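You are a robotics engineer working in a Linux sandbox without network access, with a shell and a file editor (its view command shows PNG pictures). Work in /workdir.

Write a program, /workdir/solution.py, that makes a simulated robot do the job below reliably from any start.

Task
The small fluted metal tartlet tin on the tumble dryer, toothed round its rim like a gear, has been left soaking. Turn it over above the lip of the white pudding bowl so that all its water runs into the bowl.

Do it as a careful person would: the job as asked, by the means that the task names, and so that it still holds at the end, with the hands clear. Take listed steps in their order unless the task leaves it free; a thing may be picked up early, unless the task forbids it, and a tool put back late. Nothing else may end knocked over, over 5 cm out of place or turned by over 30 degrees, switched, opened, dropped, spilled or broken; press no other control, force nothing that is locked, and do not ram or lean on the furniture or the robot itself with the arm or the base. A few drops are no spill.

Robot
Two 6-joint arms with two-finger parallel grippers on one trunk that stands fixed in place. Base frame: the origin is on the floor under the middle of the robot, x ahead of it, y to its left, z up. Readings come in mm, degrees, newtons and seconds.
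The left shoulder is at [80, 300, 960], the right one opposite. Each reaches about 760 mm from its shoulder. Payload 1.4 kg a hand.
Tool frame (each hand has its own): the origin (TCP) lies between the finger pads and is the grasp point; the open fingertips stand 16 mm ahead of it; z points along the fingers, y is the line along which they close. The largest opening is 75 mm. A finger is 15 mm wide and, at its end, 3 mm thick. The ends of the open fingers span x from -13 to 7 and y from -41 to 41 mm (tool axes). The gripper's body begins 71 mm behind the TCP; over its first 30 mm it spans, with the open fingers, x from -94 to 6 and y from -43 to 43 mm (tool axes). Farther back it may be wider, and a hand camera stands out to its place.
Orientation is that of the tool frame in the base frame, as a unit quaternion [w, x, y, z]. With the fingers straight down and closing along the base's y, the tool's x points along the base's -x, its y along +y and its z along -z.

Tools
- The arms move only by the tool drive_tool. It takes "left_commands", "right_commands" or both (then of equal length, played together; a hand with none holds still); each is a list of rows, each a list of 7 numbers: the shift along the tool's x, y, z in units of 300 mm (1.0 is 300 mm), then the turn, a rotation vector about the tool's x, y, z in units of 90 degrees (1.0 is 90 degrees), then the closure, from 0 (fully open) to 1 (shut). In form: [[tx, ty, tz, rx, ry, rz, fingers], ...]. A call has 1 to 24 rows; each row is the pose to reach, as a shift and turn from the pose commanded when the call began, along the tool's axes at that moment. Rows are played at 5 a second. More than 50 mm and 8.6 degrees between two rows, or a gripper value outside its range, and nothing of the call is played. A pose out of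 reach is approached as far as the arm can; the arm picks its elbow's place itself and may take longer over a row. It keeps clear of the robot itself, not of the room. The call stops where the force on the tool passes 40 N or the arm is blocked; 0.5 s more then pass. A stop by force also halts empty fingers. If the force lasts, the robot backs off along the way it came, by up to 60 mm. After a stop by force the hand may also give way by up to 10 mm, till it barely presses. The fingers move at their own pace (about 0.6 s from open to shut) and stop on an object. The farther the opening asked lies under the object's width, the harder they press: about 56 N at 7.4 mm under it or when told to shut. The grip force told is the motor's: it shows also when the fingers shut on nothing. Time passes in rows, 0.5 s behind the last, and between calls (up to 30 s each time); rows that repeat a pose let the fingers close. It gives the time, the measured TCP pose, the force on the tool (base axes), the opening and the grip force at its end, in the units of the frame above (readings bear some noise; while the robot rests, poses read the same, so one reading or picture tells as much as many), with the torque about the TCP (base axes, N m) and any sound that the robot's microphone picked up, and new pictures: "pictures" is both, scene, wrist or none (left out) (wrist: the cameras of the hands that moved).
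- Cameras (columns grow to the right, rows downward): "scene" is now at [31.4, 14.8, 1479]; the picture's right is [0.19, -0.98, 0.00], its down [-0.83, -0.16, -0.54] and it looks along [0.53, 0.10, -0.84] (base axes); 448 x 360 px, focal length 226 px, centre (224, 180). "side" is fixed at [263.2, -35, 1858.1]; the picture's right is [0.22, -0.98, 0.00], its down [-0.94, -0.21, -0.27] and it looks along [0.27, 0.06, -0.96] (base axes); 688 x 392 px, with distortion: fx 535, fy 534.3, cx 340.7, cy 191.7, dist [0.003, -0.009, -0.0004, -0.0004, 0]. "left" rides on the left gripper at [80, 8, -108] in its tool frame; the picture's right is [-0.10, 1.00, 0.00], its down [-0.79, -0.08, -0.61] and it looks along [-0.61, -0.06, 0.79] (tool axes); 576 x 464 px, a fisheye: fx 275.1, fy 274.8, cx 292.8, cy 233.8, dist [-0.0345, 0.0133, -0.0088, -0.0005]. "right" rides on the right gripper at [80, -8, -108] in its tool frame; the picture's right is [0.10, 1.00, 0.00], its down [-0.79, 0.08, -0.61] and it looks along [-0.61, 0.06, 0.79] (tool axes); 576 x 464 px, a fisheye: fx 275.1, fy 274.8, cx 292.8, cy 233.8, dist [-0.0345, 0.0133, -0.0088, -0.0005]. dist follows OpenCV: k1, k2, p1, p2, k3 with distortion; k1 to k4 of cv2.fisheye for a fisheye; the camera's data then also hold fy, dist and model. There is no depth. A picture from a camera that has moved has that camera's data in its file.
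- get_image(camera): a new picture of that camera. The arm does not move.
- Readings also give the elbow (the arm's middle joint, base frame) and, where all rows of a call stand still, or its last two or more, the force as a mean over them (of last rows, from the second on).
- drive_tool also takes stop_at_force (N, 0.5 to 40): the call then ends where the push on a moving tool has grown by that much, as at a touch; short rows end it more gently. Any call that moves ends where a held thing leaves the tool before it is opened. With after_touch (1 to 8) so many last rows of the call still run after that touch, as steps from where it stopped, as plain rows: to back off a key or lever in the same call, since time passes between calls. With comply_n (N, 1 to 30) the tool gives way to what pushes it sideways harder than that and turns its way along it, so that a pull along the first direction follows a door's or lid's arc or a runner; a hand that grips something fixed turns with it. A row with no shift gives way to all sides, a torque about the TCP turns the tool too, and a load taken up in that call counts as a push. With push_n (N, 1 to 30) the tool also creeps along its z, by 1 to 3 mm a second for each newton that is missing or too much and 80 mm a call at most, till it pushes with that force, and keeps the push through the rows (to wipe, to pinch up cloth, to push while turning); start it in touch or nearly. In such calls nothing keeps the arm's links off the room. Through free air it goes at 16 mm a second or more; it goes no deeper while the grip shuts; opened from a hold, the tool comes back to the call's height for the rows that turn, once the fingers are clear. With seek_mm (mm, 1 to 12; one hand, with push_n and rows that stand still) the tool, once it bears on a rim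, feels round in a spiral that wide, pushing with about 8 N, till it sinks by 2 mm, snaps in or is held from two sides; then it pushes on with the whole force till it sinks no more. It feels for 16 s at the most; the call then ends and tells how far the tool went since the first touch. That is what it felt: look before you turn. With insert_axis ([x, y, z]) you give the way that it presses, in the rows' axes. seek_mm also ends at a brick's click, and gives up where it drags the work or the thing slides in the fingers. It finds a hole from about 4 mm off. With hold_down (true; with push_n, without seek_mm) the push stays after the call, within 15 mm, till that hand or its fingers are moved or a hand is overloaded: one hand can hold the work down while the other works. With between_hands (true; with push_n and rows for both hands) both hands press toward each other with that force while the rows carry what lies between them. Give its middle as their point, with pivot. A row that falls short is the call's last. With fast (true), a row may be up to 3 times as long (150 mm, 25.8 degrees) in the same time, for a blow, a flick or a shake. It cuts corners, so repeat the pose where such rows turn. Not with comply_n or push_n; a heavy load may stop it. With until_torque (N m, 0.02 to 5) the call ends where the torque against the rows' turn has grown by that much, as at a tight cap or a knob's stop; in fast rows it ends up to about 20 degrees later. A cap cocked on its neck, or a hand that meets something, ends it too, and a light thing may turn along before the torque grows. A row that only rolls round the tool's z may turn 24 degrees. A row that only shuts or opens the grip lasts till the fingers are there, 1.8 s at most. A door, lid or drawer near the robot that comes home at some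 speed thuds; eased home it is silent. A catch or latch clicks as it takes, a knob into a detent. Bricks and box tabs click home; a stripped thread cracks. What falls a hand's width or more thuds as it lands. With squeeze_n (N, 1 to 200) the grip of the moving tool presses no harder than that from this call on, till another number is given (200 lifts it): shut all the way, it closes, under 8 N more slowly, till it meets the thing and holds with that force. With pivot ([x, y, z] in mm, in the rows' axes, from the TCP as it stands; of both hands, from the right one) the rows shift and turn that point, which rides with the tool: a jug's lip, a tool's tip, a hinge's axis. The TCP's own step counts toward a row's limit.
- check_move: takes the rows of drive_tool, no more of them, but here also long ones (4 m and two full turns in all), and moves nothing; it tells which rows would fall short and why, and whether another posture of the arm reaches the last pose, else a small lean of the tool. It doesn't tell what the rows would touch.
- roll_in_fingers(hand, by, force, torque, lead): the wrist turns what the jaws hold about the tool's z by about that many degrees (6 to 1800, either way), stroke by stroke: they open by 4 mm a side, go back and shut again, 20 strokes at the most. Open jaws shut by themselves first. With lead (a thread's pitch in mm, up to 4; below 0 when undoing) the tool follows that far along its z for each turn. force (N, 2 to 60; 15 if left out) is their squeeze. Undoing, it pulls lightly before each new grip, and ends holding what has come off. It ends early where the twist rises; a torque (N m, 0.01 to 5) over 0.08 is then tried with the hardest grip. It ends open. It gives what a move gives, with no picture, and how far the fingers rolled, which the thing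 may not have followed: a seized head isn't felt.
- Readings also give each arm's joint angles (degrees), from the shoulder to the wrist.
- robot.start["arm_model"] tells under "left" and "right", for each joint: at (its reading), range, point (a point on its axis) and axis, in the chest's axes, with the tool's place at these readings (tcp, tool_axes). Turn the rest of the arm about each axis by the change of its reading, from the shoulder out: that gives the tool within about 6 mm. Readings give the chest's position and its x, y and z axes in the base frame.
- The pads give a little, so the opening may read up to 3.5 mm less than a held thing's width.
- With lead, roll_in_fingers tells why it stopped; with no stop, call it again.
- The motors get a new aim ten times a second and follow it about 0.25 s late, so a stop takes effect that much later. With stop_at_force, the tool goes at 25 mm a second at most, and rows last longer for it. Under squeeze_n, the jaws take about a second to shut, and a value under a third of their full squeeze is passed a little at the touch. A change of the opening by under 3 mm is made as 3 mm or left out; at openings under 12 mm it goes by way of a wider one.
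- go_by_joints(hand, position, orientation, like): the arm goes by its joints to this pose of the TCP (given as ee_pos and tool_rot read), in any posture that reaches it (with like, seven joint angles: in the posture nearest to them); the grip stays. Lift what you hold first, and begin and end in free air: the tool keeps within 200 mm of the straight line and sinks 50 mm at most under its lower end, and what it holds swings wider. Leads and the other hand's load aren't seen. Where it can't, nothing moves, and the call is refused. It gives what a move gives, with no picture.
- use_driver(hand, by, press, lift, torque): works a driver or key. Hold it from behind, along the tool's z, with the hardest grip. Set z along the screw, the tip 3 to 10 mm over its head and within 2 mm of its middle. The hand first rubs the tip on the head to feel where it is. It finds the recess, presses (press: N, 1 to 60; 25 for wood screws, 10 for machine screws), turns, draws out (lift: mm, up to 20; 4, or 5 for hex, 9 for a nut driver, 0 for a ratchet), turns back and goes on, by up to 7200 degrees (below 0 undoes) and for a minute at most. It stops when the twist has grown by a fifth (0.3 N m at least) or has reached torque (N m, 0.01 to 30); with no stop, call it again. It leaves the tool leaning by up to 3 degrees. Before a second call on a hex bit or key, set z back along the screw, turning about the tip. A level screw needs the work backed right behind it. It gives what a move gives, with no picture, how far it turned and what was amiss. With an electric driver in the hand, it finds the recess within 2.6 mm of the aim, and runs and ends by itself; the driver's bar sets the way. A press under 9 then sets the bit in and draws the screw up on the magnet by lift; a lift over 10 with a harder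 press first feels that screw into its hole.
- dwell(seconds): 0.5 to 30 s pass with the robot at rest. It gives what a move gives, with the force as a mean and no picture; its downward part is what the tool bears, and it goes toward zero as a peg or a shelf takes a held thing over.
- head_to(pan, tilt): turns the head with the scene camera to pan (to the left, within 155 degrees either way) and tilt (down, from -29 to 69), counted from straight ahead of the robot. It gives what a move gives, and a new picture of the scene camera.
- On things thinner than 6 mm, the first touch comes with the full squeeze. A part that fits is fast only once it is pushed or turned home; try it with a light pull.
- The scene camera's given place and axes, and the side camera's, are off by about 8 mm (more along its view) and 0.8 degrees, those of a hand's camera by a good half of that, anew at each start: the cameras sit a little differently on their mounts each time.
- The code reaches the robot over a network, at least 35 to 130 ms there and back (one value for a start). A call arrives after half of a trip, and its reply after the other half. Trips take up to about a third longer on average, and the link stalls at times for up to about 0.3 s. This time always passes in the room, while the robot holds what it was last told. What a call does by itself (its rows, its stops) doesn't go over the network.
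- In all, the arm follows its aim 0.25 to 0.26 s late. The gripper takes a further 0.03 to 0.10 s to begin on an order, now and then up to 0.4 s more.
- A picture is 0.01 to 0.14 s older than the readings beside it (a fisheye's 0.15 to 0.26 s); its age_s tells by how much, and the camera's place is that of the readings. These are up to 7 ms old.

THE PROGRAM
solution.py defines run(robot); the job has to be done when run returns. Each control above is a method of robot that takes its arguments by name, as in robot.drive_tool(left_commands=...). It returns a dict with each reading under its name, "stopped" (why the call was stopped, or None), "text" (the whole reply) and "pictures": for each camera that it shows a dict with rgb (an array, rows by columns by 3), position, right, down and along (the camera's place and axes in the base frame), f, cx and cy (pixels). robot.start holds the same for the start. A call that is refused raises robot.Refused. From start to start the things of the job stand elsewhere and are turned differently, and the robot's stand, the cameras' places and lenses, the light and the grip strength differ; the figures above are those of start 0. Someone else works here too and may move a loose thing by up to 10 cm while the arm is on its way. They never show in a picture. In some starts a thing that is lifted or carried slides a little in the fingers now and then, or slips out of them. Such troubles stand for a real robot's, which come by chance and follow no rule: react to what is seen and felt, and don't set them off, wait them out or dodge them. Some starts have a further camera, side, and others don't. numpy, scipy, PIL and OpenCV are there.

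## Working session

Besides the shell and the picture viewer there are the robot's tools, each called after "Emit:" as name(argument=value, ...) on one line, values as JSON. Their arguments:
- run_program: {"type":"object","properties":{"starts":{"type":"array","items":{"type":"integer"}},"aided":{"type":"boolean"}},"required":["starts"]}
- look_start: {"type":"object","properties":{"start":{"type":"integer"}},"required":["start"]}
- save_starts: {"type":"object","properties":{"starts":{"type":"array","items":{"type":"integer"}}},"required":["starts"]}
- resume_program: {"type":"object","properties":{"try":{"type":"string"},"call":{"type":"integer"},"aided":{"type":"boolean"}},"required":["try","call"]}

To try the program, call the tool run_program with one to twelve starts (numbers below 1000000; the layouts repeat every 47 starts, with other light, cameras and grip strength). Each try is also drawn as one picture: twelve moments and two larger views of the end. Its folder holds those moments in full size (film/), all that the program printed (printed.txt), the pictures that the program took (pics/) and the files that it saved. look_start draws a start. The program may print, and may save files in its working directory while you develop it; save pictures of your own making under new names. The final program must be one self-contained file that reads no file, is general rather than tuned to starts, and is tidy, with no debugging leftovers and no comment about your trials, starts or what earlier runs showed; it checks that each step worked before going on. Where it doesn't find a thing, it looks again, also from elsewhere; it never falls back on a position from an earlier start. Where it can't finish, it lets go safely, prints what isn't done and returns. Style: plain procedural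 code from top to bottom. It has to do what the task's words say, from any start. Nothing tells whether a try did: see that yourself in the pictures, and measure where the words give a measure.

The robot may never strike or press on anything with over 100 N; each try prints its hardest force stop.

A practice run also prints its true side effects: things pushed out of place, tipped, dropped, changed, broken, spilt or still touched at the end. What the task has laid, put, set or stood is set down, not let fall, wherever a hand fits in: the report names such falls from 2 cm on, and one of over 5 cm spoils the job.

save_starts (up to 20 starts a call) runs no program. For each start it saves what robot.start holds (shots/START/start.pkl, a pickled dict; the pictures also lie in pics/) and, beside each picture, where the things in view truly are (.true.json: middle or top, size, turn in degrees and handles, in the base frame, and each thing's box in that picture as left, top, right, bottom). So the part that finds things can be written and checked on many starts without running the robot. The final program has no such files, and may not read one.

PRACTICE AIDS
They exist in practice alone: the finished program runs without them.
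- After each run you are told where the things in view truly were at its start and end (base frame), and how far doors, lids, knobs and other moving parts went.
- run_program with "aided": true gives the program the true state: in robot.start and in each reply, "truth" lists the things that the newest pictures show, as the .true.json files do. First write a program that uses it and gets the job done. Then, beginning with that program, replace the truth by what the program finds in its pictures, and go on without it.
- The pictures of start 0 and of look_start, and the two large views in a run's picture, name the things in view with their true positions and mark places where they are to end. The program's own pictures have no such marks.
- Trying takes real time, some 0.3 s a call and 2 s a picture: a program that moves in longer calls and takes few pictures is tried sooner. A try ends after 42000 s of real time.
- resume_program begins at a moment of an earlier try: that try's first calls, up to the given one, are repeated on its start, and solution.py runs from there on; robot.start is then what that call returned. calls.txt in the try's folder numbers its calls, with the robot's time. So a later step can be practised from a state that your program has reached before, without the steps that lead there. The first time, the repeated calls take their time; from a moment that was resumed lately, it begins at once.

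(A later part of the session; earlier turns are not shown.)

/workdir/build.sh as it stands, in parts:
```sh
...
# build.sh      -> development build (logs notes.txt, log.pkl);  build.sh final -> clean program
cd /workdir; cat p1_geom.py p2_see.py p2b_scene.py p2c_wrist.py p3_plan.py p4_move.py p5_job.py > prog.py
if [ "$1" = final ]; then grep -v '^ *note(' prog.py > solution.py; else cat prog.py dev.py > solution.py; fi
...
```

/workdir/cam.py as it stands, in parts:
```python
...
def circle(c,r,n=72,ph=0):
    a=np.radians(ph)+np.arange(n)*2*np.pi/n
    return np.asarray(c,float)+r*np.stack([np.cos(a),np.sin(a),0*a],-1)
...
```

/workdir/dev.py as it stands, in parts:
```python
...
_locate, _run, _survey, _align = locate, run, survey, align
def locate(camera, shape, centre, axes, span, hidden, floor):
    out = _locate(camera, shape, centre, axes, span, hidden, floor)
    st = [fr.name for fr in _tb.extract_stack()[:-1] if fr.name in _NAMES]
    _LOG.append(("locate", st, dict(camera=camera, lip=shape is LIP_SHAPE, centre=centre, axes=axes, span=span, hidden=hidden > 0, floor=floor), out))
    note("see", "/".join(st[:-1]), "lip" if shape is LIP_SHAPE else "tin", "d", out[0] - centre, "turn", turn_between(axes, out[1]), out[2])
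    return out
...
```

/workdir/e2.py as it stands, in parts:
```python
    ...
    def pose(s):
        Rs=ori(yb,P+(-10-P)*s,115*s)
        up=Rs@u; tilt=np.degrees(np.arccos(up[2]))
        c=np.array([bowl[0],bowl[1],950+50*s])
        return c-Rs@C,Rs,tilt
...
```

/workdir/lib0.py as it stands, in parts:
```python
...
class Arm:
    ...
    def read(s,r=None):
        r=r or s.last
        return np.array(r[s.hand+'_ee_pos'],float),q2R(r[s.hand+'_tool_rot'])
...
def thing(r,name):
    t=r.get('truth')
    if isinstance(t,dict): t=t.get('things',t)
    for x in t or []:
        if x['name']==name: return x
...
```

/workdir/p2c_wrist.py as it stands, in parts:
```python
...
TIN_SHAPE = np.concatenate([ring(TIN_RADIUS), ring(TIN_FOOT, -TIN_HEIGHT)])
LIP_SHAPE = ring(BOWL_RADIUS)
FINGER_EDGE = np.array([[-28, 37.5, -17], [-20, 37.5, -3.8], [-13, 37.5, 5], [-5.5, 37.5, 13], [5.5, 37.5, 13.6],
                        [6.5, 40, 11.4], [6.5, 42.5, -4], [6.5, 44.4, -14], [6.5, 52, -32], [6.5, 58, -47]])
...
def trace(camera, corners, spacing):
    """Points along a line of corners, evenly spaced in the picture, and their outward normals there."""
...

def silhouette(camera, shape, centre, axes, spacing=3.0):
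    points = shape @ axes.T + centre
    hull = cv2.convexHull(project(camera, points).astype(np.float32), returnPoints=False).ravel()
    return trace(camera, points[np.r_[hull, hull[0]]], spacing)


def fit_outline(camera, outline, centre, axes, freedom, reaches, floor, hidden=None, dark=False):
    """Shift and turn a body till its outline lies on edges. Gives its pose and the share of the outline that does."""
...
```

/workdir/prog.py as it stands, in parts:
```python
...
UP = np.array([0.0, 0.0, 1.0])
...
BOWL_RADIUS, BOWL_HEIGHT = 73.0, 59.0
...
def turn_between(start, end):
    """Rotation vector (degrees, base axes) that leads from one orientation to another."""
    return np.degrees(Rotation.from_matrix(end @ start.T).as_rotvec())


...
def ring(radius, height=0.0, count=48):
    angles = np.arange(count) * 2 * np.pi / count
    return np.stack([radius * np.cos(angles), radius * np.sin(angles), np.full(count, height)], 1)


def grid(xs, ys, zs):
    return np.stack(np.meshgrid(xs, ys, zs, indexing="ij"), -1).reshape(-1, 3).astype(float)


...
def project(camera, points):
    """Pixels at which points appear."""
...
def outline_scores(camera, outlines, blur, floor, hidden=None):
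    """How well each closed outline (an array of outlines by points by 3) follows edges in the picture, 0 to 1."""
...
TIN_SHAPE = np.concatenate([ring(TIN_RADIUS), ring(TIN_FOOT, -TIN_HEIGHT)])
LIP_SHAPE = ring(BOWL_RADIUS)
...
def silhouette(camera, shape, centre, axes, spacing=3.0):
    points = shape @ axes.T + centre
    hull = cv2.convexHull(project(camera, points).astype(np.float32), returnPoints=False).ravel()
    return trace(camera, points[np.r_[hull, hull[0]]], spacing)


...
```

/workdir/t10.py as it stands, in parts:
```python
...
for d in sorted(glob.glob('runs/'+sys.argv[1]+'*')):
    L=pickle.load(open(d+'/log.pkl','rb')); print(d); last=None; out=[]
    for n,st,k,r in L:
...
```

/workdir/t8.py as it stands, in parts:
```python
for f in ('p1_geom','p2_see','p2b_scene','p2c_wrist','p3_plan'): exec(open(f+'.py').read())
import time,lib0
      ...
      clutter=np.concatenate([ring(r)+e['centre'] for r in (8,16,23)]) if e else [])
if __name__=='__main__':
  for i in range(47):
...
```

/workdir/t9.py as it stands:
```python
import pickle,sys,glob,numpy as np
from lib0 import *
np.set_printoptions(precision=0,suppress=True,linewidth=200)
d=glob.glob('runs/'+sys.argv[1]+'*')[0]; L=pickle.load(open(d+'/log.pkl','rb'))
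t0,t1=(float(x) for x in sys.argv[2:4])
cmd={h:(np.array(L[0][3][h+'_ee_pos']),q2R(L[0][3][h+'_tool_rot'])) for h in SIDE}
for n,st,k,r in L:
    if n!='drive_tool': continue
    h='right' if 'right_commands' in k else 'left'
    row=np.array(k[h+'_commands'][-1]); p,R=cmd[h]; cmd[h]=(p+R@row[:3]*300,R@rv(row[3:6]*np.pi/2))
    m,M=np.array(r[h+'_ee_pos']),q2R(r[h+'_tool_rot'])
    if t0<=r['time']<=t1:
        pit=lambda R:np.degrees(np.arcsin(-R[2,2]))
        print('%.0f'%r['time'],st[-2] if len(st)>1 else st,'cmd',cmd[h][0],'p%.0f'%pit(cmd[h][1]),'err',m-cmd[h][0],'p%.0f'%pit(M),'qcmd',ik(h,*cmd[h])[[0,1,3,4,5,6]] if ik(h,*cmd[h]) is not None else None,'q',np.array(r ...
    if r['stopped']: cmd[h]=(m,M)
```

Emit:
run_program(starts=[9,12,2], aided=true)

```text
start 9: the program ran to its end; ended at 70 s after 56 calls; force stops 0; side effects: none; picture: runs/015_start9/film.png
truly, at the start (base frame, mm): tartlet tin middle [715.0, 84.0, 863.0], turned 160.0 degrees; pudding bowl middle [784.0, -85.0, 880.0], turned -70.0 degrees; tumble dryer start button middle [344.0, -285.0, 760.0], slid to -0.0 (shut 0.0, open 2.0); washing machine start button middle [364.0, 345.0, 760.0], slid to -0.0 (shut 0.0, open 2.0); tumble dryer power button middle [344.0, -180.0, 760.0], slid to -0.0 (shut 0.0, open 2.0); tumble dryer water tank middle [418.0, 158.0, 768.0], slid to 0.0 (shut 0.0, open 200.0); washing machine power button middle [364.0, 450.0, 760.0], slid to -0.0 (shut 0.0, open 2.0); sock middle [619.0, 448.0, 855.0], its own corners (two of the hem, then the upper outer ends) [[476.0, 577.0, 859.0], [553.0, 386.0, 852.0], [800.0, 363.0, 853.0], [799.0, 443.0, 855.0]], the middle of its top edge [571.0, 468.0, 852.0], 100% lying open; tumble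 dryer program dial middle [336.0, -25.0, 776.0], turned to -0.0 degrees (shut 0.0, open 315.0); washing machine program dial middle [356.0, 605.0, 776.0], turned to -0.0 degrees (shut 0.0, open 315.0)
truly, at the end (base frame, mm): tartlet tin middle [715.0, 84.0, 863.0], turned 160.0 degrees; pudding bowl middle [784.0, -85.0, 880.0], turned -70.0 degrees; sock middle [619.0, 448.0, 855.0], its own corners (two of the hem, then the upper outer ends) [[476.0, 577.0, 859.0], [553.0, 386.0, 852.0], [800.0, 363.0, 853.0], [799.0, 443.0, 855.0]], the middle of its top edge [571.0, 468.0, 852.0], 100% lying open; washing machine program dial middle [356.0, 605.0, 776.0], turned to -0.0 degrees (shut 0.0, open 315.0); tumble dryer water tank middle [418.0, 158.0, 768.0], slid to 0.0 (shut 0.0, open 200.0); sock middle [619.0, 718.0, 855.0], its own corners (two of the hem, then the upper outer ends) [[476.0, 847.0, 859.0], [553.0, 656.0, 852.0], [800.0, 633.0, 853.0], [799.0, 713.0, 855.0]], the middle of its top edge [571.0, 738.0, 852.0], 100% lying open
truly, parts that move: tumble dryer start button slides from 0 (shut) to 2 (open) mm: -0 at the start, -0 to -0 on the way, -0 at the end; washing machine start button slides from 0 (shut) to 2 (open) mm: -0 at the start, -0 to -0 on the way, -0 at the end; tumble dryer power button slides from 0 (shut) to 2 (open) mm: -0 at the start, -0 to -0 on the way, -0 at the end; tumble dryer water tank slides from 0 (shut) to 200 (open) mm: 0 at the start, 0 to 0 on the way, 0 at the end; washing machine power button slides from 0 (shut) to 2 (open) mm: -0 at the start, -0 to -0 on the way, -0 at the end; tumble dryer program dial turns from 0 (shut) to 315 (open) degrees: -0 at the start, -0 to -0 on the way, -0 at the end;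 washing machine program dial turns from 0 (shut) to 315 (open) degrees: -0 at the start, -0 to -0 on the way, -0 at the end
Trouble: the fingers didn't get round the tin
Trouble: the fingers didn't get round the tin
Not done

start 12: the program ran to its end; ended at 98 s after 65 calls; force stops 0; side effects: none; picture: runs/015_start12/film.png
truly, at the start (base frame, mm): tartlet tin middle [449.0, -66.0, 863.0], turned 72.0 degrees; pudding bowl middle [462.0, -247.0, 880.0], turned -13.0 degrees; tumble dryer start button middle [344.0, -285.0, 760.0], slid to -0.0 (shut 0.0, open 2.0); washing machine start button middle [364.0, 345.0, 760.0], slid to -0.0 (shut 0.0, open 2.0); tumble dryer power button middle [344.0, -180.0, 760.0], slid to -0.0 (shut 0.0, open 2.0); tumble dryer water tank middle [418.0, 158.0, 768.0], slid to 0.0 (shut 0.0, open 200.0); washing machine power button middle [364.0, 450.0, 760.0], slid to -0.0 (shut 0.0, open 2.0); sock middle [619.0, 448.0, 855.0], its own corners (two of the hem, then the upper outer ends) [[476.0, 577.0, 859.0], [553.0, 386.0, 852.0], [800.0, 363.0, 853.0], [799.0, 443.0, 855.0]], the middle of its top edge [571.0, 468.0, 852.0], 100% lying open; tumble dryer program dial middle [336.0, -25.0, 776.0], turned to -0.0 degrees (shut 0.0, open 315.0); washing machine program dial middle [356.0, 605.0, 776.0], turned to -0.0 degrees (shut 0.0, open 315.0); egg cup middle [670.0, 4.0, 877.0], turned -180.0 degrees
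truly, at the end (base frame, mm): tartlet tin middle [449.0, -67.0, 863.0], turned 86.0 degrees; pudding bowl middle [462.0, -247.0, 880.0], turned -13.0 degrees; washing machine start button middle [364.0, 345.0, 760.0], slid to -0.0 (shut 0.0, open 2.0); washing machine power button middle [364.0, 450.0, 760.0], slid to -0.0 (shut 0.0, open 2.0); sock middle [619.0, 448.0, 855.0], its own corners (two of the hem, then the upper outer ends) [[476.0, 577.0, 859.0], [553.0, 386.0, 852.0], [800.0, 363.0, 853.0], [799.0, 443.0, 855.0]], the middle of its top edge [571.0, 468.0, 852.0], 100% lying open; washing machine program dial middle [356.0, 605.0, 776.0], turned to -0.0 degrees (shut 0.0, open 315.0); tumble dryer water tank middle [418.0, 158.0, 768.0], slid to 0.0 (shut 0.0, open 200.0); tumble dryer power button middle [344.0, -180.0, 760.0], slid to -0.0 (shut 0.0, open 2.0); sock middle [619.0, 718.0, 855.0], its own corners (two of the hem, then the upper outer ends) [[476.0, 847.0, 859.0], [553.0, 656.0, 852.0], [800.0, 633.0, 853.0], [799.0, 713.0, 855.0]], the middle of its top edge [571.0, 738.0, 852.0], 100% lying open
truly, parts that move: tumble dryer start button slides from 0 (shut) to 2 (open) mm: -0 at the start, -0 to -0 on the way, -0 at the end; washing machine start button slides from 0 (shut) to 2 (open) mm: -0 at the start, -0 to -0 on the way, -0 at the end; tumble dryer power button slides from 0 (shut) to 2 (open) mm: -0 at the start, -0 to -0 on the way, -0 at the end; tumble dryer water tank slides from 0 (shut) to 200 (open) mm: 0 at the start, 0 to 0 on the way, 0 at the end; washing machine power button slides from 0 (shut) to 2 (open) mm: -0 at the start, -0 to -0 on the way, -0 at the end; tumble dryer program dial turns from 0 (shut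) to 315 (open) degrees: -0 at the start, -0 to -0 on the way, -0 at the end; washing machine program dial turns from 0 (shut) to 315 (open) degrees: -0 at the start, -0 to -0 on the way, -0 at the end; tumble dryer door turns from 0 (shut) to 130 (open) degrees: 0 at the start, 0 to 0 on the way, 0 at the end
Done.

start 2: the program ran to its end; ended at 275 s after 198 calls; force stops 0; side effects: none; picture: runs/015_start2/film.png
truly, at the start (base frame, mm): tartlet tin middle [699.0, 111.0, 863.0], turned -90.0 degrees; pudding bowl middle [628.0, -83.0, 880.0], turned -10.0 degrees; tumble dryer start button middle [394.0, -335.0, 760.0], slid to -0.0 (shut 0.0, open 2.0); washing machine start button middle [414.0, 295.0, 760.0], slid to -0.0 (shut 0.0, open 2.0); tumble dryer power button middle [394.0, -230.0, 760.0], slid to -0.0 (shut 0.0, open 2.0); washing machine power button middle [414.0, 400.0, 760.0], slid to -0.0 (shut 0.0, open 2.0); tumble dryer water tank middle [468.0, 108.0, 768.0], slid to 0.0 (shut 0.0, open 200.0); tumble dryer program dial middle [386.0, -75.0, 776.0], turned to -0.0 degrees (shut 0.0, open 315.0); washing machine program dial middle [406.0, 555.0, 776.0], turned to -0.0 degrees (shut 0.0, open 315.0); sock middle [669.0, 398.0, 855.0], its own corners (two of the hem, then the upper outer ends) [[526.0, 527.0, 859.0], [603.0, 336.0, 852.0], [850.0, 313.0, 853.0], [849.0, 393.0, 855.0]], the middle of its top edge [621.0, 418.0, 852.0], 100% lying open
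truly, at the end (base frame, mm): tartlet tin middle [512.0, 116.0, 863.0], turned -83.0 degrees; pudding bowl middle [628.0, -83.0, 880.0], turned -10.0 degrees; tumble dryer start button middle [394.0, -335.0, 760.0], slid to -0.0 (shut 0.0, open 2.0); washing machine program dial middle [406.0, 555.0, 776.0], turned to -0.0 degrees (shut 0.0, open 315.0); tumble dryer power button middle [394.0, -230.0, 760.0], slid to -0.0 (shut 0.0, open 2.0); sock middle [669.0, 398.0, 855.0], its own corners (two of the hem, then the upper outer ends) [[526.0, 527.0, 859.0], [603.0, 336.0, 852.0], [850.0, 313.0, 853.0], [849.0, 393.0, 855.0]], the middle of its top edge [621.0, 418.0, 852.0], 100% lying open; tumble dryer program dial middle [386.0, -75.0, 776.0], turned to -0.0 degrees (shut 0.0, open 315.0); sock middle [669.0, 668.0, 855.0], its own corners (two of the hem, then the upper outer ends) [[526.0, 797.0, 859.0], [603.0, 606.0, 852.0], [850.0, 583.0, 853.0], [849.0, 663.0, 855.0]], the middle of its top edge [621.0, 688.0, 852.0], 100% lying open; tumble dryer water tank middle [468.0, 108.0, 768.0], slid to 0.0 (shut 0.0, open 200.0); washing machine soap drawer middle [497.0, 736.0, 770.0], slid to 0.0 (shut 0.0, open 200.0)
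truly, parts that move: tumble dryer start button slides from 0 (shut) to 2 (open) mm: -0 at the start, -0 to -0 on the way, -0 at the end; washing machine start button slides from 0 (shut) to 2 (open) mm: -0 at the start, -0 to -0 on the way, -0 at the end; tumble dryer power button slides from 0 (shut) to 2 (open) mm: -0 at the start, -0 to -0 on the way, -0 at the end; washing machine power button slides from 0 (shut) to 2 (open) mm: -0 at the start, -0 to -0 on the way, -0 at the end; tumble dryer water tank slides from 0 (shut) to 200 (open) mm: 0 at the start, 0 to 0 on the way, 0 at the end; tumble dryer program dial turns from 0 (shut) to 315 (open) degrees: -0 at the start, -0 to -0 on the way, -0 at the end; washing machine program dial turns from 0 (shut) to 315 (open) degrees: -0 at the start, -0 to -0 on the way, -0 at the end; washing machine soap drawer slides from 0 (shut) to 200 (open) mm: 0 at the start, 0 to 0 on the way, 0 at the end
Trouble: the bowl doesn't stay in place
Done.
```

```bash
cd /workdir; for s in 9 12 2; do echo == $s; cut -c1-130 runs/015_start$s/notes.txt; done; python t9.py 015_start9 16 36 | cut -c1-140
```

```text
== 9
10 survey (array([708.,  92.]), array([784., -76.]), array([344., 268.]), 151)
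10 plan 230.75 left -17.8 35 [399.  -72.  874.3]
16 see handle_tin/confirm_tin tin d [  8.8  -2.9 -12.6] turn [ 3.3  2.1 -0. ] 0.98
16 plan 350.75 left -18.2 35 [399.  -72.  874.3]
20 see handle_tin/pick_up/approach tin d [-1.2  1.8  0.4] turn [0.  1.2 0. ] 1.0
22 see handle_tin/pick_up/approach tin d [-0.2  1.3 -0.2] turn [-0.3 -0.6 -0. ] 1.0
26 see handle_tin/pick_up/approach tin d [ 7.4 -0.2  0.6] turn [-0.5 -0.9 -0. ] 1.0
37 survey (array([704.,  92.]), array([784., -76.]), array([344., 268.]), 152)
37 plan 350.66 left -17.9 35 [399.  -72.  874.3]
41 see handle_tin/confirm_tin tin d [-0.6 -2.8  1.2] turn [-0.2 -0.5  0. ] 1.0
41 plan 350.66 left -18.13 35 [399.  -72.  874.3]
49 see handle_tin/pick_up/approach tin d [-1.7  1.6 -0.1] turn [-0.1  0.3  0. ] 1.0
54 see handle_tin/pick_up/approach tin d [ 0.1  2.2 -1.4] turn [ 0.1 -0.1 -0. ] 1.0
60 see handle_tin/pick_up/approach tin d [10.2 -2.8  8.4] turn [-0.3 -1.5 -0. ] 1.0
70 survey (array([704.,  92.]), array([784., -76.]), array([344., 268.]), 159)
70 plan inf left -77.83 40 None
70 end
== 12
10 survey (array([452., -64.]), array([ 460., -244.]), array([352., 260.]), 191)
10 plan 2.0 right 26.05 40 None
14 see handle_tin/confirm_tin tin d [-4.1  6.1  8.2] turn [ 2.8 -0.2  0. ] 0.89
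14 plan 2.0 right 26.52 40 None
18 see handle_tin/pick_up/approach tin d [-1.3 -2.1  0.4] turn [0.  0.8 0. ] 0.9
20 see handle_tin/pick_up/approach tin d [-3.2 -1.2  0. ] turn [-1.1 -0.5  0. ] 0.89
22 see handle_tin/pick_up/approach tin d [0.5 0.3 0. ] turn [-1.2  0.2 -0. ] 0.95
28 see handle_tin/pick_up/check_hold tin d [ 8.4  4.5 -0.5] turn [-0.9 -0.6 -0. ] 0.99
28 hold [-11.1  -0.2  12.1] [14.8  7.2  0.6] 56.5
35 see handle_tin/reach_bowl/measure_bowl/check_hold tin d [ 0.6  0.1 -0.4] turn [-1.   3.6  0. ] 1.0
35 hold [-11.2  -0.2  12.8] [16.9  1.9  0.1] 56.2
35 see handle_tin/reach_bowl/measure_bowl lip d [15.  -3.6 -0.4] turn [-0.5 -0.7 -0. ] 0.97
41 see handle_tin/reach_bowl/measure_bowl/check_hold tin d [-1.5 -0.4 -0.1] turn [-1.5  2.5 -0. ] 1.0
41 hold [-10.2  -0.5  11.6] [15.4  1.2  1.2] 55.9
41 see handle_tin/reach_bowl/measure_bowl lip d [-2.2  2.9 -0.2] turn [-0.7 -0.4  0. ] 0.94
61 tilt 132.76 133.19
88 down [17.9 14.5 11.4  8.4  5.9  5.3  5.   4.5]
97 marks False
98 survey (array([452., -64.]), array([ 460., -244.]), array([352., 260.]), 189)
98 end
== 2
10 survey (array([716., 100.]), array([644., -96.]), array([412., 204.]), 169)
10 plan 104.85 left -16.96 35 [522.  104.  874.3]
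15 see handle_tin/confirm_tin tin d [-18.3   6.9 -12.5] turn [-0.1  3.3 -0. ] 0.9
20 survey (array([716., 100.]), array([644., -96.]), array([412., 204.]), 169)
20 plan 104.85 left -16.68 35 [522.  104.  874.3]
25 see handle_tin/confirm_tin tin d [0.6 1.1 0.6] turn [0.  0.6 0. ] 0.91
25 plan 104.85 left -16.55 35 [522.  104.  874.3]
29 see handle_tin/pick_up/approach tin d [-3.   1.4  0.4] turn [-1.2  0.6 -0. ] 1.0
31 see handle_tin/pick_up/approach tin d [ 0.2  2.9 -1. ] turn [-0.4  0.  -0. ] 0.94
34 see handle_tin/pick_up/approach tin d [-0.8 -2.5  1. ] turn [-0.9 -1.5 -0. ] 0.97
42 see handle_tin/pick_up/check_hold tin d [ 4.5  1.3 -0. ] turn [-0.2 -1.4 -0. ] 0.97
42 hold [-6.6  0.6  7.3] [ 9.5 -2.2  1.2] 56.2
60 down [29.  25.3 22.5 19.7 16.5 13.7 10.6  8.   4.6  1.7 -0.9 -1.5 -1.8 -1.7]
70 survey (array([528., 100.]), array([644., -96.]), array([412., 204.]), 166)
70 plan 10.0 right 40.52 40 None
75 see handle_tin/confirm_tin tin d [-10.   18.3   8.1] turn [-0.  -1.2  0. ] 0.86
81 survey (array([528., 100.]), array([644., -96.]), array([412., 204.]), 168)
81 plan 10.0 right 42.53 40 None
86 see handle_tin/confirm_tin tin d [-0.9 -1.7  2.4] turn [-0.   0.5  0. ] 0.82
86 plan 10.0 right 42.42 40 None
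90 see handle_tin/pick_up/approach tin d [-2.8 -1.7  1.8] turn [ 6.5 -0.6 -0. ] 0.77
92 see handle_tin/pick_up/approach tin d [ 0.7  4.9 -3.1] turn [-7.4 -1.   0. ] 0.9
94 see handle_tin/pick_up/approach tin d [-5.   1.2  4.2] turn [-2.9 -3.1  0. ] 0.93
104 see handle_tin/pick_up/check_hold tin d [5.  4.  2.4] turn [-6.6 -3.7  0. ] 0.97
104 hold [-10.7   0.4   9.3] [10.1  9.8  2.2] 55.6
112 see handle_tin/reach_bowl/measure_bowl/check_hold tin d [-0.7 -0.6  0.1] turn [-0.1  0.1 -0. ] 1.0
112 hold [-10.2   0.1   8.6] [12.7  3.2  2.6] 55.4
112 see handle_tin/reach_bowl/measure_bowl lip d [  9.1  -9.8 -13.9] turn [-5.8  2.2 -0. ] 0.88
117 see handle_tin/reach_bowl/measure_bowl/check_hold tin d [-1.2 -0.4  0.3] turn [-0.1  0.4 -0. ] 1.0
117 hold [-9.7 -0.   7.4] [11.6  2.6  2.7] 55.4
117 see handle_tin/reach_bowl/measure_bowl lip d [-11.9  13.7  12.5] turn [-3.9  2.3 -0. ] 0.79
123 see handle_tin/reach_bowl/measure_bowl/check_hold tin d [ 0.3  0.1 -0. ] turn [-0.2 -0.4 -0. ] 0.99
123 hold [-9.8  0.   7.7] [11.7  3.   3.1] 55.4
123 see handle_tin/reach_bowl/measure_bowl lip d [ 6.5 -7.6  0.2] turn [-5.7  2.3  0. ] 0.89
128 see handle_tin/reach_bowl/measure_bowl/check_hold tin d [ 0. -0.  0.] turn [-0.   0.1 -0. ] 1.0
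128 hold [-9.8 -0.   7.7] [11.8  2.7  3. ] 55.4
128 see handle_tin/reach_bowl/measure_bowl lip d [ 31.   13.4 -12.9] turn [-4.4 -0.1 -0. ] 0.74
132 see handle_tin/reach_bowl/measure_bowl/check_hold tin d [-0.7 -0.1 -0. ] turn [-0.3  0.8  0. ] 0.99
132 hold [-9.4  0.   7.2] [11.2  2.6  2.9] 55.4
132 see handle_tin/reach_bowl/measure_bowl lip d [-18.8  -4.5   6.5] turn [-3.6  3.9 -0. ] 0.73
150 down [17.3 14.8 11.5  8.2  5.4  3.   2.6  2.5]
162 survey (array([524., 104.]), array([644., -96.]), array([412., 204.]), 166)
162 plan 4.0 right 43.42 40 None
168 see handle_tin/confirm_tin tin d [  8.8 -12.1  -4.3] turn [-6.2 -0.4 -0. ] 0.77
168 plan 10.0 right 42.83 40 None
175 see handle_tin/pick_up/approach tin d [-3.1 -0.8  2.8] turn [3.2 0.5 0. ] 0.78
178 see handle_tin/pick_up/approach tin d [ 1.   0.6 -2.3] turn [-2.9  1.9  0. ] 0.9
181 see handle_tin/pick_up/approach tin d [-1.8  2.6  2.1] turn [-3.1  1.2 -0. ] 0.96
189 see handle_tin/pick_up/check_hold tin d [3.  3.9 0.1] turn [-3.  -0.4 -0. ] 0.92
189 hold [-9.2  0.   7.6] [8.6 8.  2.1] 56.5
197 see handle_tin/reach_bowl/measure_bowl/check_hold tin d [ 3.6  1.3 -2.8] turn [ 1.1 -5.7 -0. ] 0.87
197 hold [-9.5 -0.  12.3] [14.7  5.  -0.3] 56.5
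197 see handle_tin/reach_bowl/measure_bowl lip d [ 7.3 -7.1 -8.8] turn [-3.6  0.3  0. ] 0.9
207 see handle_tin/reach_bowl/measure_bowl/check_hold tin d [-4.9 -1.9  3.8] turn [-2.6  5.8 -0. ] 0.97
207 hold [-8.6 -0.2  5.9] [9.9 2.7 2. ] 56.5
207 see handle_tin/reach_bowl/measure_bowl lip d [-4.4  6.8  5.1] turn [-3.6  0.5  0. ] 0.91
212 see handle_tin/reach_bowl/measure_bowl/check_hold tin d [ 0.3  0.4 -0.6] turn [ 0.3 -1.2  0. ] 0.96
212 hold [-8.4  0.   6.6] [9.9 3.  2.5] 56.5
212 see handle_tin/reach_bowl/measure_bowl lip d [-1.6  0.4  1.2] turn [-3.5  0.9  0. ] 0.97
234 tilt 121.05 121.05
263 down [18.7 15.2 12.5  8.9  6.4  4.1  0.6  0.3  0.2  0.4]
274 marks False
275 survey (array([528., 104.]), array([644., -96.]), array([412., 204.]), 170)
275 end
18 glide cmd [674.  98. 961.] p38 err [-2.  2.  3.] p38 qcmd [19. 54. 43. 31. 92. -1.] q [19. 54. 43. 32. 92. -1.] []
20 glide cmd [677.  96. 905.] p38 err [0. 1. 9.] p37 qcmd [19. 55. 55. 18. 92. -2.] q [19. 54. 55. 18. 92. -1.] []
20 glide cmd [674.  97. 899.] p38 err [1. 1. 9.] p38 qcmd [19. 55. 56. 18. 92. -2.] q [19. 54. 56. 18. 92. -2.] []
22 glide cmd [673.  99. 858.] p40 err [ 1. -0. 10.] p39 qcmd [19. 58. 59. 14. 92. -2.] q [19. 57. 59. 13. 92. -2.] []
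24 glide cmd [709.  89. 857.] p40 err [-4.  1. -4.] p41 qcmd [18. 75. 25. 30. 91. -2.] q [19. 75. 26. 31. 92. -2.] []
25 glide cmd [714.  89. 871.] p38 err [ 0. -2. -1.] p38 qcmd [18. 74. 25. 29. 91. -1.] q [18. 74. 24. 29. 92. -2.] []
26 glide cmd [710.  91. 868.] p39 err [-1. -2. -3.] p39 qcmd [18. 73. 27. 29. 91. -1.] q [18. 73. 27. 29. 91. -2.] []
27 glide cmd [711.  93. 870.] p39 err [-2. -2. -5.] p39 qcmd [18. 73. 26. 30. 91. -2.] q [18. 73. 27. 29. 92. -2.] []
28 glide cmd [712.  93. 872.] p39 err [-1. -2. -5.] p39 qcmd [18. 74. 25. 30. 91. -2.] q [18. 74. 25. 30. 92. -2.] []
30 glide cmd [660. 110. 998.] p39 err [ -0.  -2. -18.] p41 qcmd [18. 50. 41. 38. 91. -2.] q [18. 52. 41. 38. 92. -2.] []
31 glide cmd [ 659.  110. 1011.] p37 err [ 0. -2. -9.] p38 qcmd [18. 49. 42. 37. 91. -2.] q [18. 50. 41. 37. 91. -2.] []
32 glide cmd [ 658.  110. 1002.] p38 err [ 0. -2. -3.] p38 qcmd [18. 49. 43. 36. 91. -2.] q [18. 50. 42. 36. 91. -2.] []
32 glide cmd [658. 109. 996.] p39 err [-0. -1.  0.] p39 qcmd [18. 49. 43. 36. 91. -2.] q [18. 50. 42. 37. 91. -2.] []
36 glide cmd [ 420.  394. 1053.] p49 err [ 2. -1. -3.] p49 qcmd [-15.  -5.  99.  45.  88.  -5.] q [-14.  -4.  99.  44.  89.  -5.] []
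```

```bash
cd /workdir; cat > ov.py <<'EOF'
# overlay of logged locate calls: python ov.py RUN idx idx ...
import pickle,sys,glob
for f in ('p1_geom','p2_see','p2b_scene','p2c_wrist'): exec(open(f+'.py').read())
def locs(run): return [e for e in pickle.load(open(glob.glob('runs/'+run+'*')[0]+'/log.pkl','rb')) if e[0]=='locate']
def tile(k,out,size=400,text=''):
    cam=k['camera']; shape=LIP_SHAPE if k['lip'] else TIN_SHAPE
    pts=project(cam,silhouette(cam,shape,out[0],out[1],6)[0]); g=project(cam,silhouette(cam,shape,k['centre'],k['axes'],12)[0])
    c=(pts.min(0)+pts.max(0))/2; r=max((pts.max(0)-pts.min(0)).max()*0.7,45); s=size/(2*r)
    M=np.array([[-s,0,size/2+s*c[0]],[0,-s,size*0.375+s*c[1]]]); im=cv2.warpAffine(cam['rgb'],M,(size,int(size*.75)),flags=cv2.INTER_CUBIC)
    for P,col in ((g,(0,120,255)),(pts,(255,0,0))):
        for p in P@M[:,:2].T+M[:,2]: cv2.circle(im,(int(round(p[0])),int(round(p[1]))),1,col,-1)
    cv2.putText(im,text+' %.2f'%out[2],(4,14),0,0.5,(0,160,0),2); return im
def sheet(T,n=3,name='v/ov.png'):
    while len(T)%n: T.append(T[0]*0)
    cv2.imwrite(name,np.vstack([np.hstack(T[i:i+n]) for i in range(0,len(T),n)])[...,::-1])
if __name__=='__main__':
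    L=locs(sys.argv[1]); sheet([tile(L[i][2],L[i][3],text=str(i)) for i in map(int,sys.argv[2:])])
EOF
python ov.py 015_start2 6 8 9 11 13 15 17 19 21
```

```text
(no output)
```

View /workdir/v/ov.png

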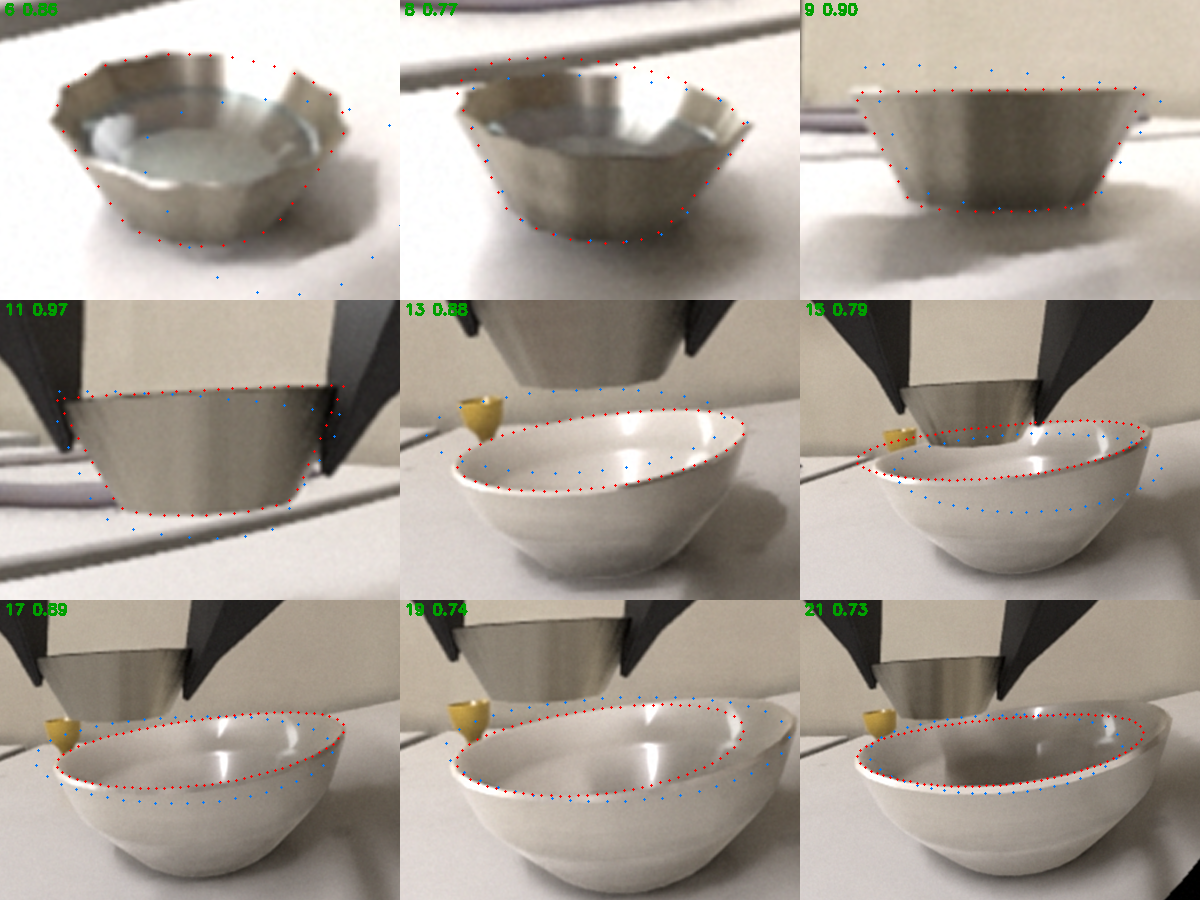

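```bash
cd /workdir; grep -n -i "bowl" fit.py | head; cat > t12.py <<'EOF'
from ov import *
L=locs('015_start2'); T=[]
prof=np.array([[73.5,-1],[71,-8],[64,-22],[55,-36],[43,-48],[31,-57]])
for i in (13,17,23+8,):
    k,out=L[i][2],L[i][3]; cam=k['camera']
    if not k['lip']: print(i,'no'); continue
    pts=project(cam,silhouette(cam,LIP_SHAPE,out[0],out[1],6)[0]); c=(pts.min(0)+pts.max(0))/2; r=(pts.max(0)-pts.min(0)).max()*0.6; s=600/(2*r)
    M=np.array([[-s,0,300+s*c[0]],[0,-s,100+s*c[1]]]); im=cv2.warpAffine(cam['rgb'],M,(600,400),flags=cv2.INTER_CUBIC)
    shape=np.concatenate([ring(a,b) for a,b in prof])
    for p in project(cam,silhouette(cam,shape,out[0],out[1],4)[0])@M[:,:2].T+M[:,2]: cv2.circle(im,(int(round(p[0])),int(round(p[1]))),1,(255,0,0),-1)
    T.append(im)
L=locs('015_start12')
for i in (6,8):
    k,out=L[i][2],L[i][3]; cam=k['camera']
    pts=project(cam,silhouette(cam,LIP_SHAPE,out[0],out[1],6)[0]); c=(pts.min(0)+pts.max(0))/2; r=(pts.max(0)-pts.min(0)).max()*0.6; s=600/(2*r)
    M=np.array([[-s,0,300+s*c[0]],[0,-s,100+s*c[1]]]); im=cv2.warpAffine(cam['rgb'],M,(600,400),flags=cv2.INTER_CUBIC)
    for p in project(cam,silhouette(cam,shape,out[0],out[1],4)[0])@M[:,:2].T+M[:,2]: cv2.circle(im,(int(round(p[0])),int(round(p[1]))),1,(255,0,0),-1)
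    T.append(im)
sheet(T[-4:],2)
EOF
python t12.py
```

```text
6:BOWL=[(74,0),(73.5,-3),(66,-24),(55,-41),(36,-57)]
31 no
```

View /workdir/v/ov.png

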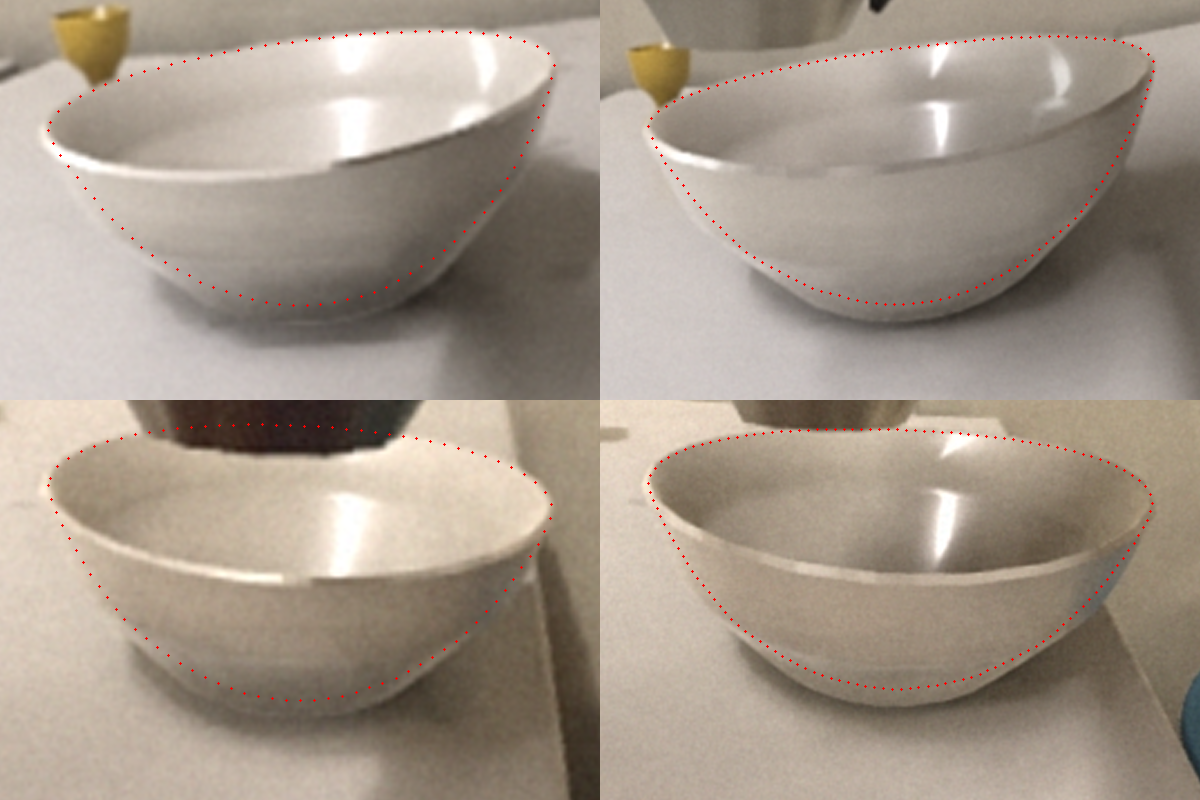

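```bash
cd /workdir; python - <<'EOF'
s=open('p2c_wrist.py').read()
s=s.replace('''LIP_SHAPE = ring(BOWL_RADIUS)
''','''BOWL_SHAPE = np.concatenate([ring(*size) for size in ((BOWL_RADIUS, 0), (73.5, -3), (66, -24), (55, -41), (36, -57))])
OUTLINES = {"tin": [TIN_SHAPE], "bowl": [ring(BOWL_RADIUS), BOWL_SHAPE]}
''')
s=s.replace('''def silhouette(camera, shape, centre, axes, spacing=3.0):
    points = shape @ axes.T + centre
    hull = cv2.convexHull(project(camera, points).astype(np.float32), returnPoints=False).ravel()
    return trace(camera, points[np.r_[hull, hull[0]]], spacing)
''','''def silhouette(camera, shapes, centre, axes, spacing=3.0):
    """Points and normals along the outlines of convex shapes at a pose."""
    lines = []
    for shape in shapes:
        points = shape @ axes.T + centre
        hull = cv2.convexHull(project(camera, points).astype(np.float32), returnPoints=False).ravel()
        lines.append(trace(camera, points[np.r_[hull, hull[0]]], spacing))
    return [np.concatenate(part) for part in zip(*lines)]
''')
a=s.index('def locate(')
s=s[:a]+'''def locate(camera, shapes, centre, axes, span, hidden, floor):
    """Find a round thing within `span` of a guess. Gives its pose and the share of its outline that matches."""
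    sight = centre - camera["position"]
    distance = np.linalg.norm(sight)
    along = sight / distance
    across = np.cross(along, UP) / np.linalg.norm(along[:2])
    fine = np.arange(-span, span + 0.1, distance / 110)
    shifts = grid(np.arange(-span, span + 0.1, distance ** 2 / 130 / shapes[0][:, 0].max()), fine, fine)
    shifts = shifts @ np.array([along, across, np.cross(along, across)])
    shifts = shifts[(abs(shifts[:, 2]) < 28) & (np.linalg.norm(shifts, axis=1) <= span)]
    sights = sight + shifts
    swings = np.arctan2(sights[:, 1], sights[:, 0]) - np.arctan2(sight[1], sight[0])
    turns = axes @ Rotation.from_rotvec(swings[:, None] * UP).as_matrix() @ axes.T
    scores = np.zeros(len(shifts))
    for shape in shapes:
        points = silhouette(camera, [shape], centre, axes)[0] - centre
        points = points[np.linspace(0, len(points), 40, endpoint=False).astype(int)]
        scores += outline_scores(camera, (centre + shifts)[:, None] + points @ turns.transpose(0, 2, 1), 1.8, floor / 6, hidden)
    fits = []
    for _ in range(4):
        best = shifts[scores.argmax()]
        scores[np.linalg.norm(shifts - best, axis=1) < 10] = 0
        fits.append(fit_outline(camera, lambda place, pose: silhouette(camera, shapes, place, pose), centre + best, axes,
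                                np.array([20, 20, 20, 5, 5, 0.05]), (7, 6, 5, 4, 3), floor, hidden))
    return max(fits, key=lambda fit: fit[2])
'''
open('p2c_wrist.py','w').write(s)
s=open('ov.py').read()
s=s.replace("shape=LIP_SHAPE if k['lip'] else TIN_SHAPE","shape=OUTLINES['bowl' if k['lip'] else 'tin']")
open('ov.py','w').write(s)
s=open('dev.py').read()
s=s.replace("shape is LIP_SHAPE",'shape is OUTLINES["bowl"]').replace('"/".join(st[:-1])','st[-2] if len(st) > 1 else ""')
open('dev.py','w').write(s)
EOF
cat > t13.py <<'EOF'
# replay bowl fits; error against truth (bowl - tin)
from ov import *
import time
from lib0 import thing
np.set_printoptions(precision=0,suppress=True)
def cases(pat):
    for d in sorted(glob.glob('runs/'+pat+'*')):
        try: L=pickle.load(open(d+'/log.pkl','rb'))
        except Exception: continue
        tin=None; seen=set()
        for n,st,k,r in L:
            if n=='get_image': rep=r
            if n=='locate' and not k['lip']: tin=r[0]
            if n=='locate' and k['lip'] and id(k['camera']['rgb']) not in seen:
                a,b=thing(rep,'tartlet tin'),thing(rep,'pudding bowl')
                true=None if not(a and b) else tin+np.array(b['centre'])+[0,0,29]-np.array(a['centre'])-[0,0,11.5]
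                yield d[5:],k,r,true
if __name__=='__main__':
  T=[]
  for d,k,r,true in (c for p in sys.argv[1:] for c in cases(p)):
    t=time.time(); o=locate(k['camera'],OUTLINES['bowl'],k['centre'],k['axes'],50,k['hidden'].astype(np.float32),k['floor'])
    print(d,'old',r[0]-true if true is not None else '', '%.2f'%r[2],'new',o[0]-true if true is not None else o[0]-r[0],'%.2f'%o[2],turn_between(np.eye(3),o[1])[:2],'%.1fs'%(time.time()-t)); T.append(tile(k,o,300))
  sheet(T[:20],4)
EOF
python t13.py 015 014 013 009
```

```text
015_start12 old [ 4. -3.  0.] 0.97 new [ 5. -3. -0.] 0.84 [-1. -1.] 0.4s
015_start12 old [ 4. -1. -1.] 0.94 new [ 3. -1. -1.] 0.80 [-0.  0.] 0.8s
015_start2 old [  6.  -8. -10.] 0.88 new [  6.  -8. -11.] 0.82 [-6.  2.] 0.4s
015_start2 old [-4.  3.  1.] 0.79 new [-1. -1. -1.] 0.73 [-6.  3.] 0.7s
015_start2 old [ 2. -4. -1.] 0.89 new [ 3. -4. -1.] 0.79 [-6.  2.] 0.7s
015_start2 old [ 33.  12. -12.] 0.74 new [ 5. -4. -1.] 0.82 [-6.  2.] 0.7s
015_start2 old [15.  5. -6.] 0.73 new [ 5. -2.  1.] 0.77 [-6.  2.] 0.7s
015_start2 old [ 1. -8. -2.] 0.90 new [ 2. -8. -2.] 0.81 [-4.  0.] 0.3s
015_start2 old [ 2. -3. -1.] 0.91 new [ 2. -3. -1.] 0.77 [-4.  1.] 0.7s
015_start2 old [ 2. -3.  0.] 0.97 new [ 2. -3.  0.] 0.81 [-4.  1.] 0.8s
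014_start0 old [ 1. -8.  0.] 0.94 new [ 2. -8. -0.] 0.94 [-0. -0.] 0.2s
014_start7 old [ 9.  4. -0.] 0.99 new [11.  2. -1.] 0.95 [ 0. -1.] 0.3s
013_start38 old [ 8. -4. -2.] 0.88 new [ 9. -4. -2.] 0.90 [-1. -0.] 0.2s
013_start42 old [ 7. -0. -1.] 0.93 new [ 7. -0. -2.] 0.89 [-1. -1.] 0.2s
009_start2 old [13. -3. -5.] 0.94 new [12. -4. -5.] 0.90 [-1. -2.] 0.3s
009_start38 old [ 9. -6. -2.] 0.94 new [ 9. -6. -2.] 0.92 [-2. -0.] 0.2s
009_start40 old [ 8. -2.  1.] 0.83 new [10. -2.  0.] 0.81 [-1. -1.] 0.3s
009_start42 old [ 8. -1. -5.] 0.91 new [ 8. -1. -5.] 0.90 [-2.  0.] 0.2s
```

View /workdir/v/ov.png

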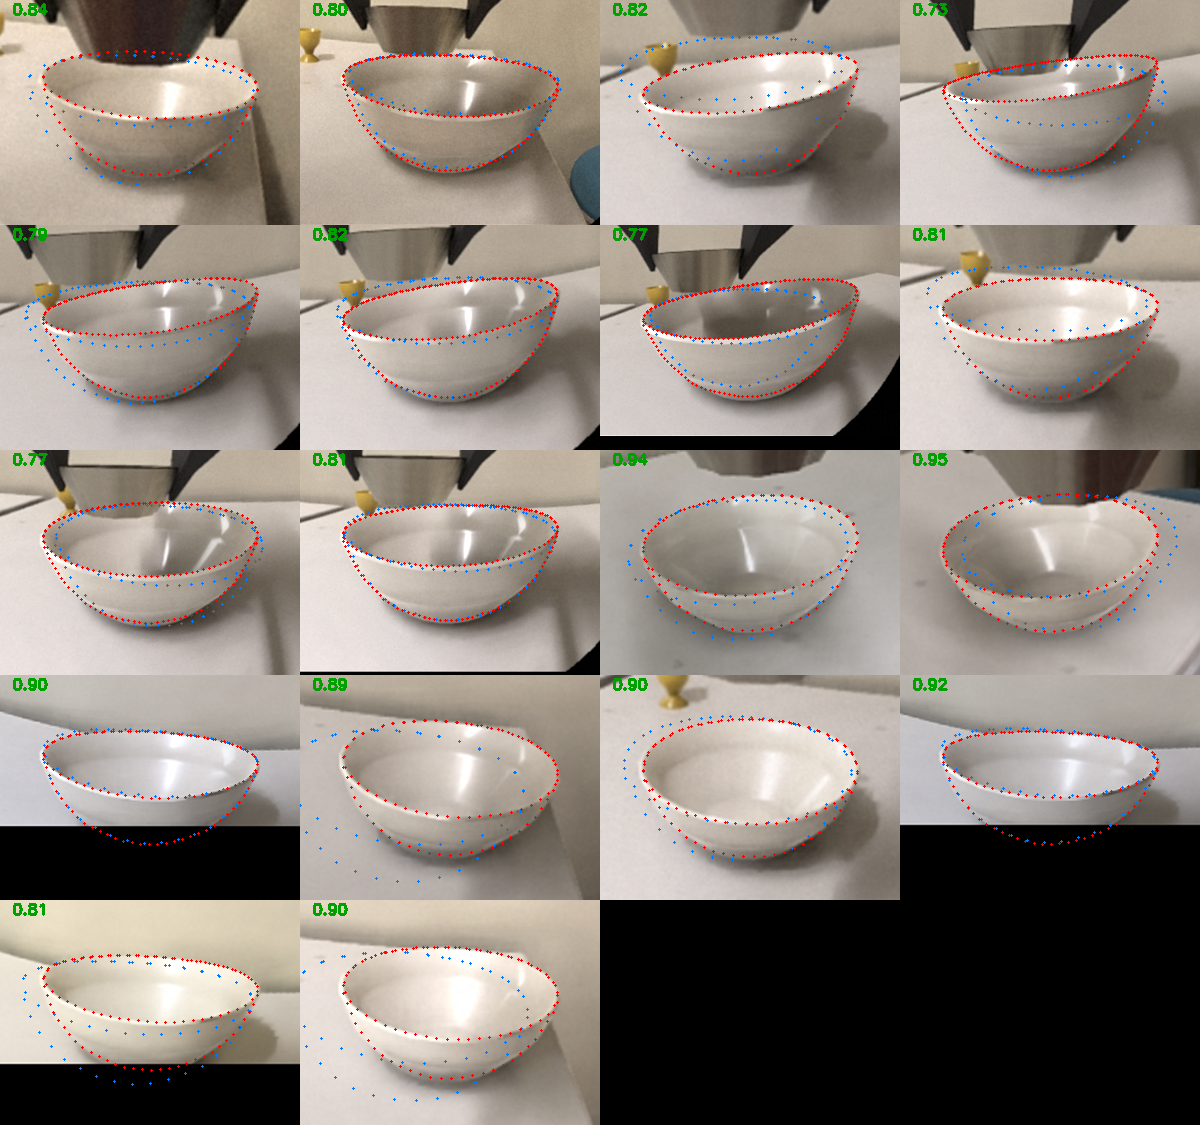

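```bash
cd /workdir; cat > t14.py <<'EOF'
from t13 import *
C=[c for p in ('015','014','013','009') for c in cases(p)]
base=[locate(k['camera'],OUTLINES['bowl'],k['centre'],k['axes'],50,k['hidden'].astype(np.float32),k['floor']) for d,k,r,t in C]
def ev(lip,prof):
    sh=[ring(lip),np.concatenate([ring(*s) for s in prof])]; S=[];E=[]
    for (d,k,r,t),b in zip(C,base):
        cam=k['camera']; o=fit_outline(cam,lambda p,R:silhouette(cam,sh,p,R),b[0],b[1],np.array([20,20,20,5,5,.05]),(5,4,3),k['floor'],k['hidden'].astype(np.float32))
        w=t-cam['position']; w[2]=0; S.append(o[2]); E.append((o[0]-t)@w/np.linalg.norm(w))
    return np.mean(S),np.min(S),np.mean(E),np.std(E)
x=np.array([73,73,73.5,66,55,36.]); Z=[0,-3,-24,-41,-57]
f=lambda x:ev(x[0],list(zip(x[1:],Z)))
best=f(x); print(best)
for it in range(2):
  for i in range(6):
    for d in (-1.5,1.5):
        y=x.copy(); y[i]+=d; r=f(y)
        if r[0]>best[0]+0.002: x,best=y,r; print(x.tolist(),np.round(best,3).tolist()); break
EOF
time python t14.py
```

```text
(np.float64(0.8369211409293796), np.float64(0.7148014440433214), np.float64(4.483195247546129), np.float64(3.174182745685424))
[71.5, 73.0, 73.5, 66.0, 55.0, 36.0] [0.844, 0.735, 2.442, 2.917]
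[71.5, 73.0, 72.0, 66.0, 55.0, 36.0] [0.85, 0.727, 1.937, 3.112]
[71.5, 73.0, 72.0, 66.0, 53.5, 36.0] [0.868, 0.756, 1.341, 2.931]
[71.5, 73.0, 72.0, 66.0, 53.5, 37.5] [0.88, 0.768, 1.65, 2.929]
[73.0, 73.0, 72.0, 66.0, 53.5, 37.5] [0.886, 0.793, 3.258, 3.196]
real	0m23.719s
user	0m23.496s
sys	0m0.616s
```

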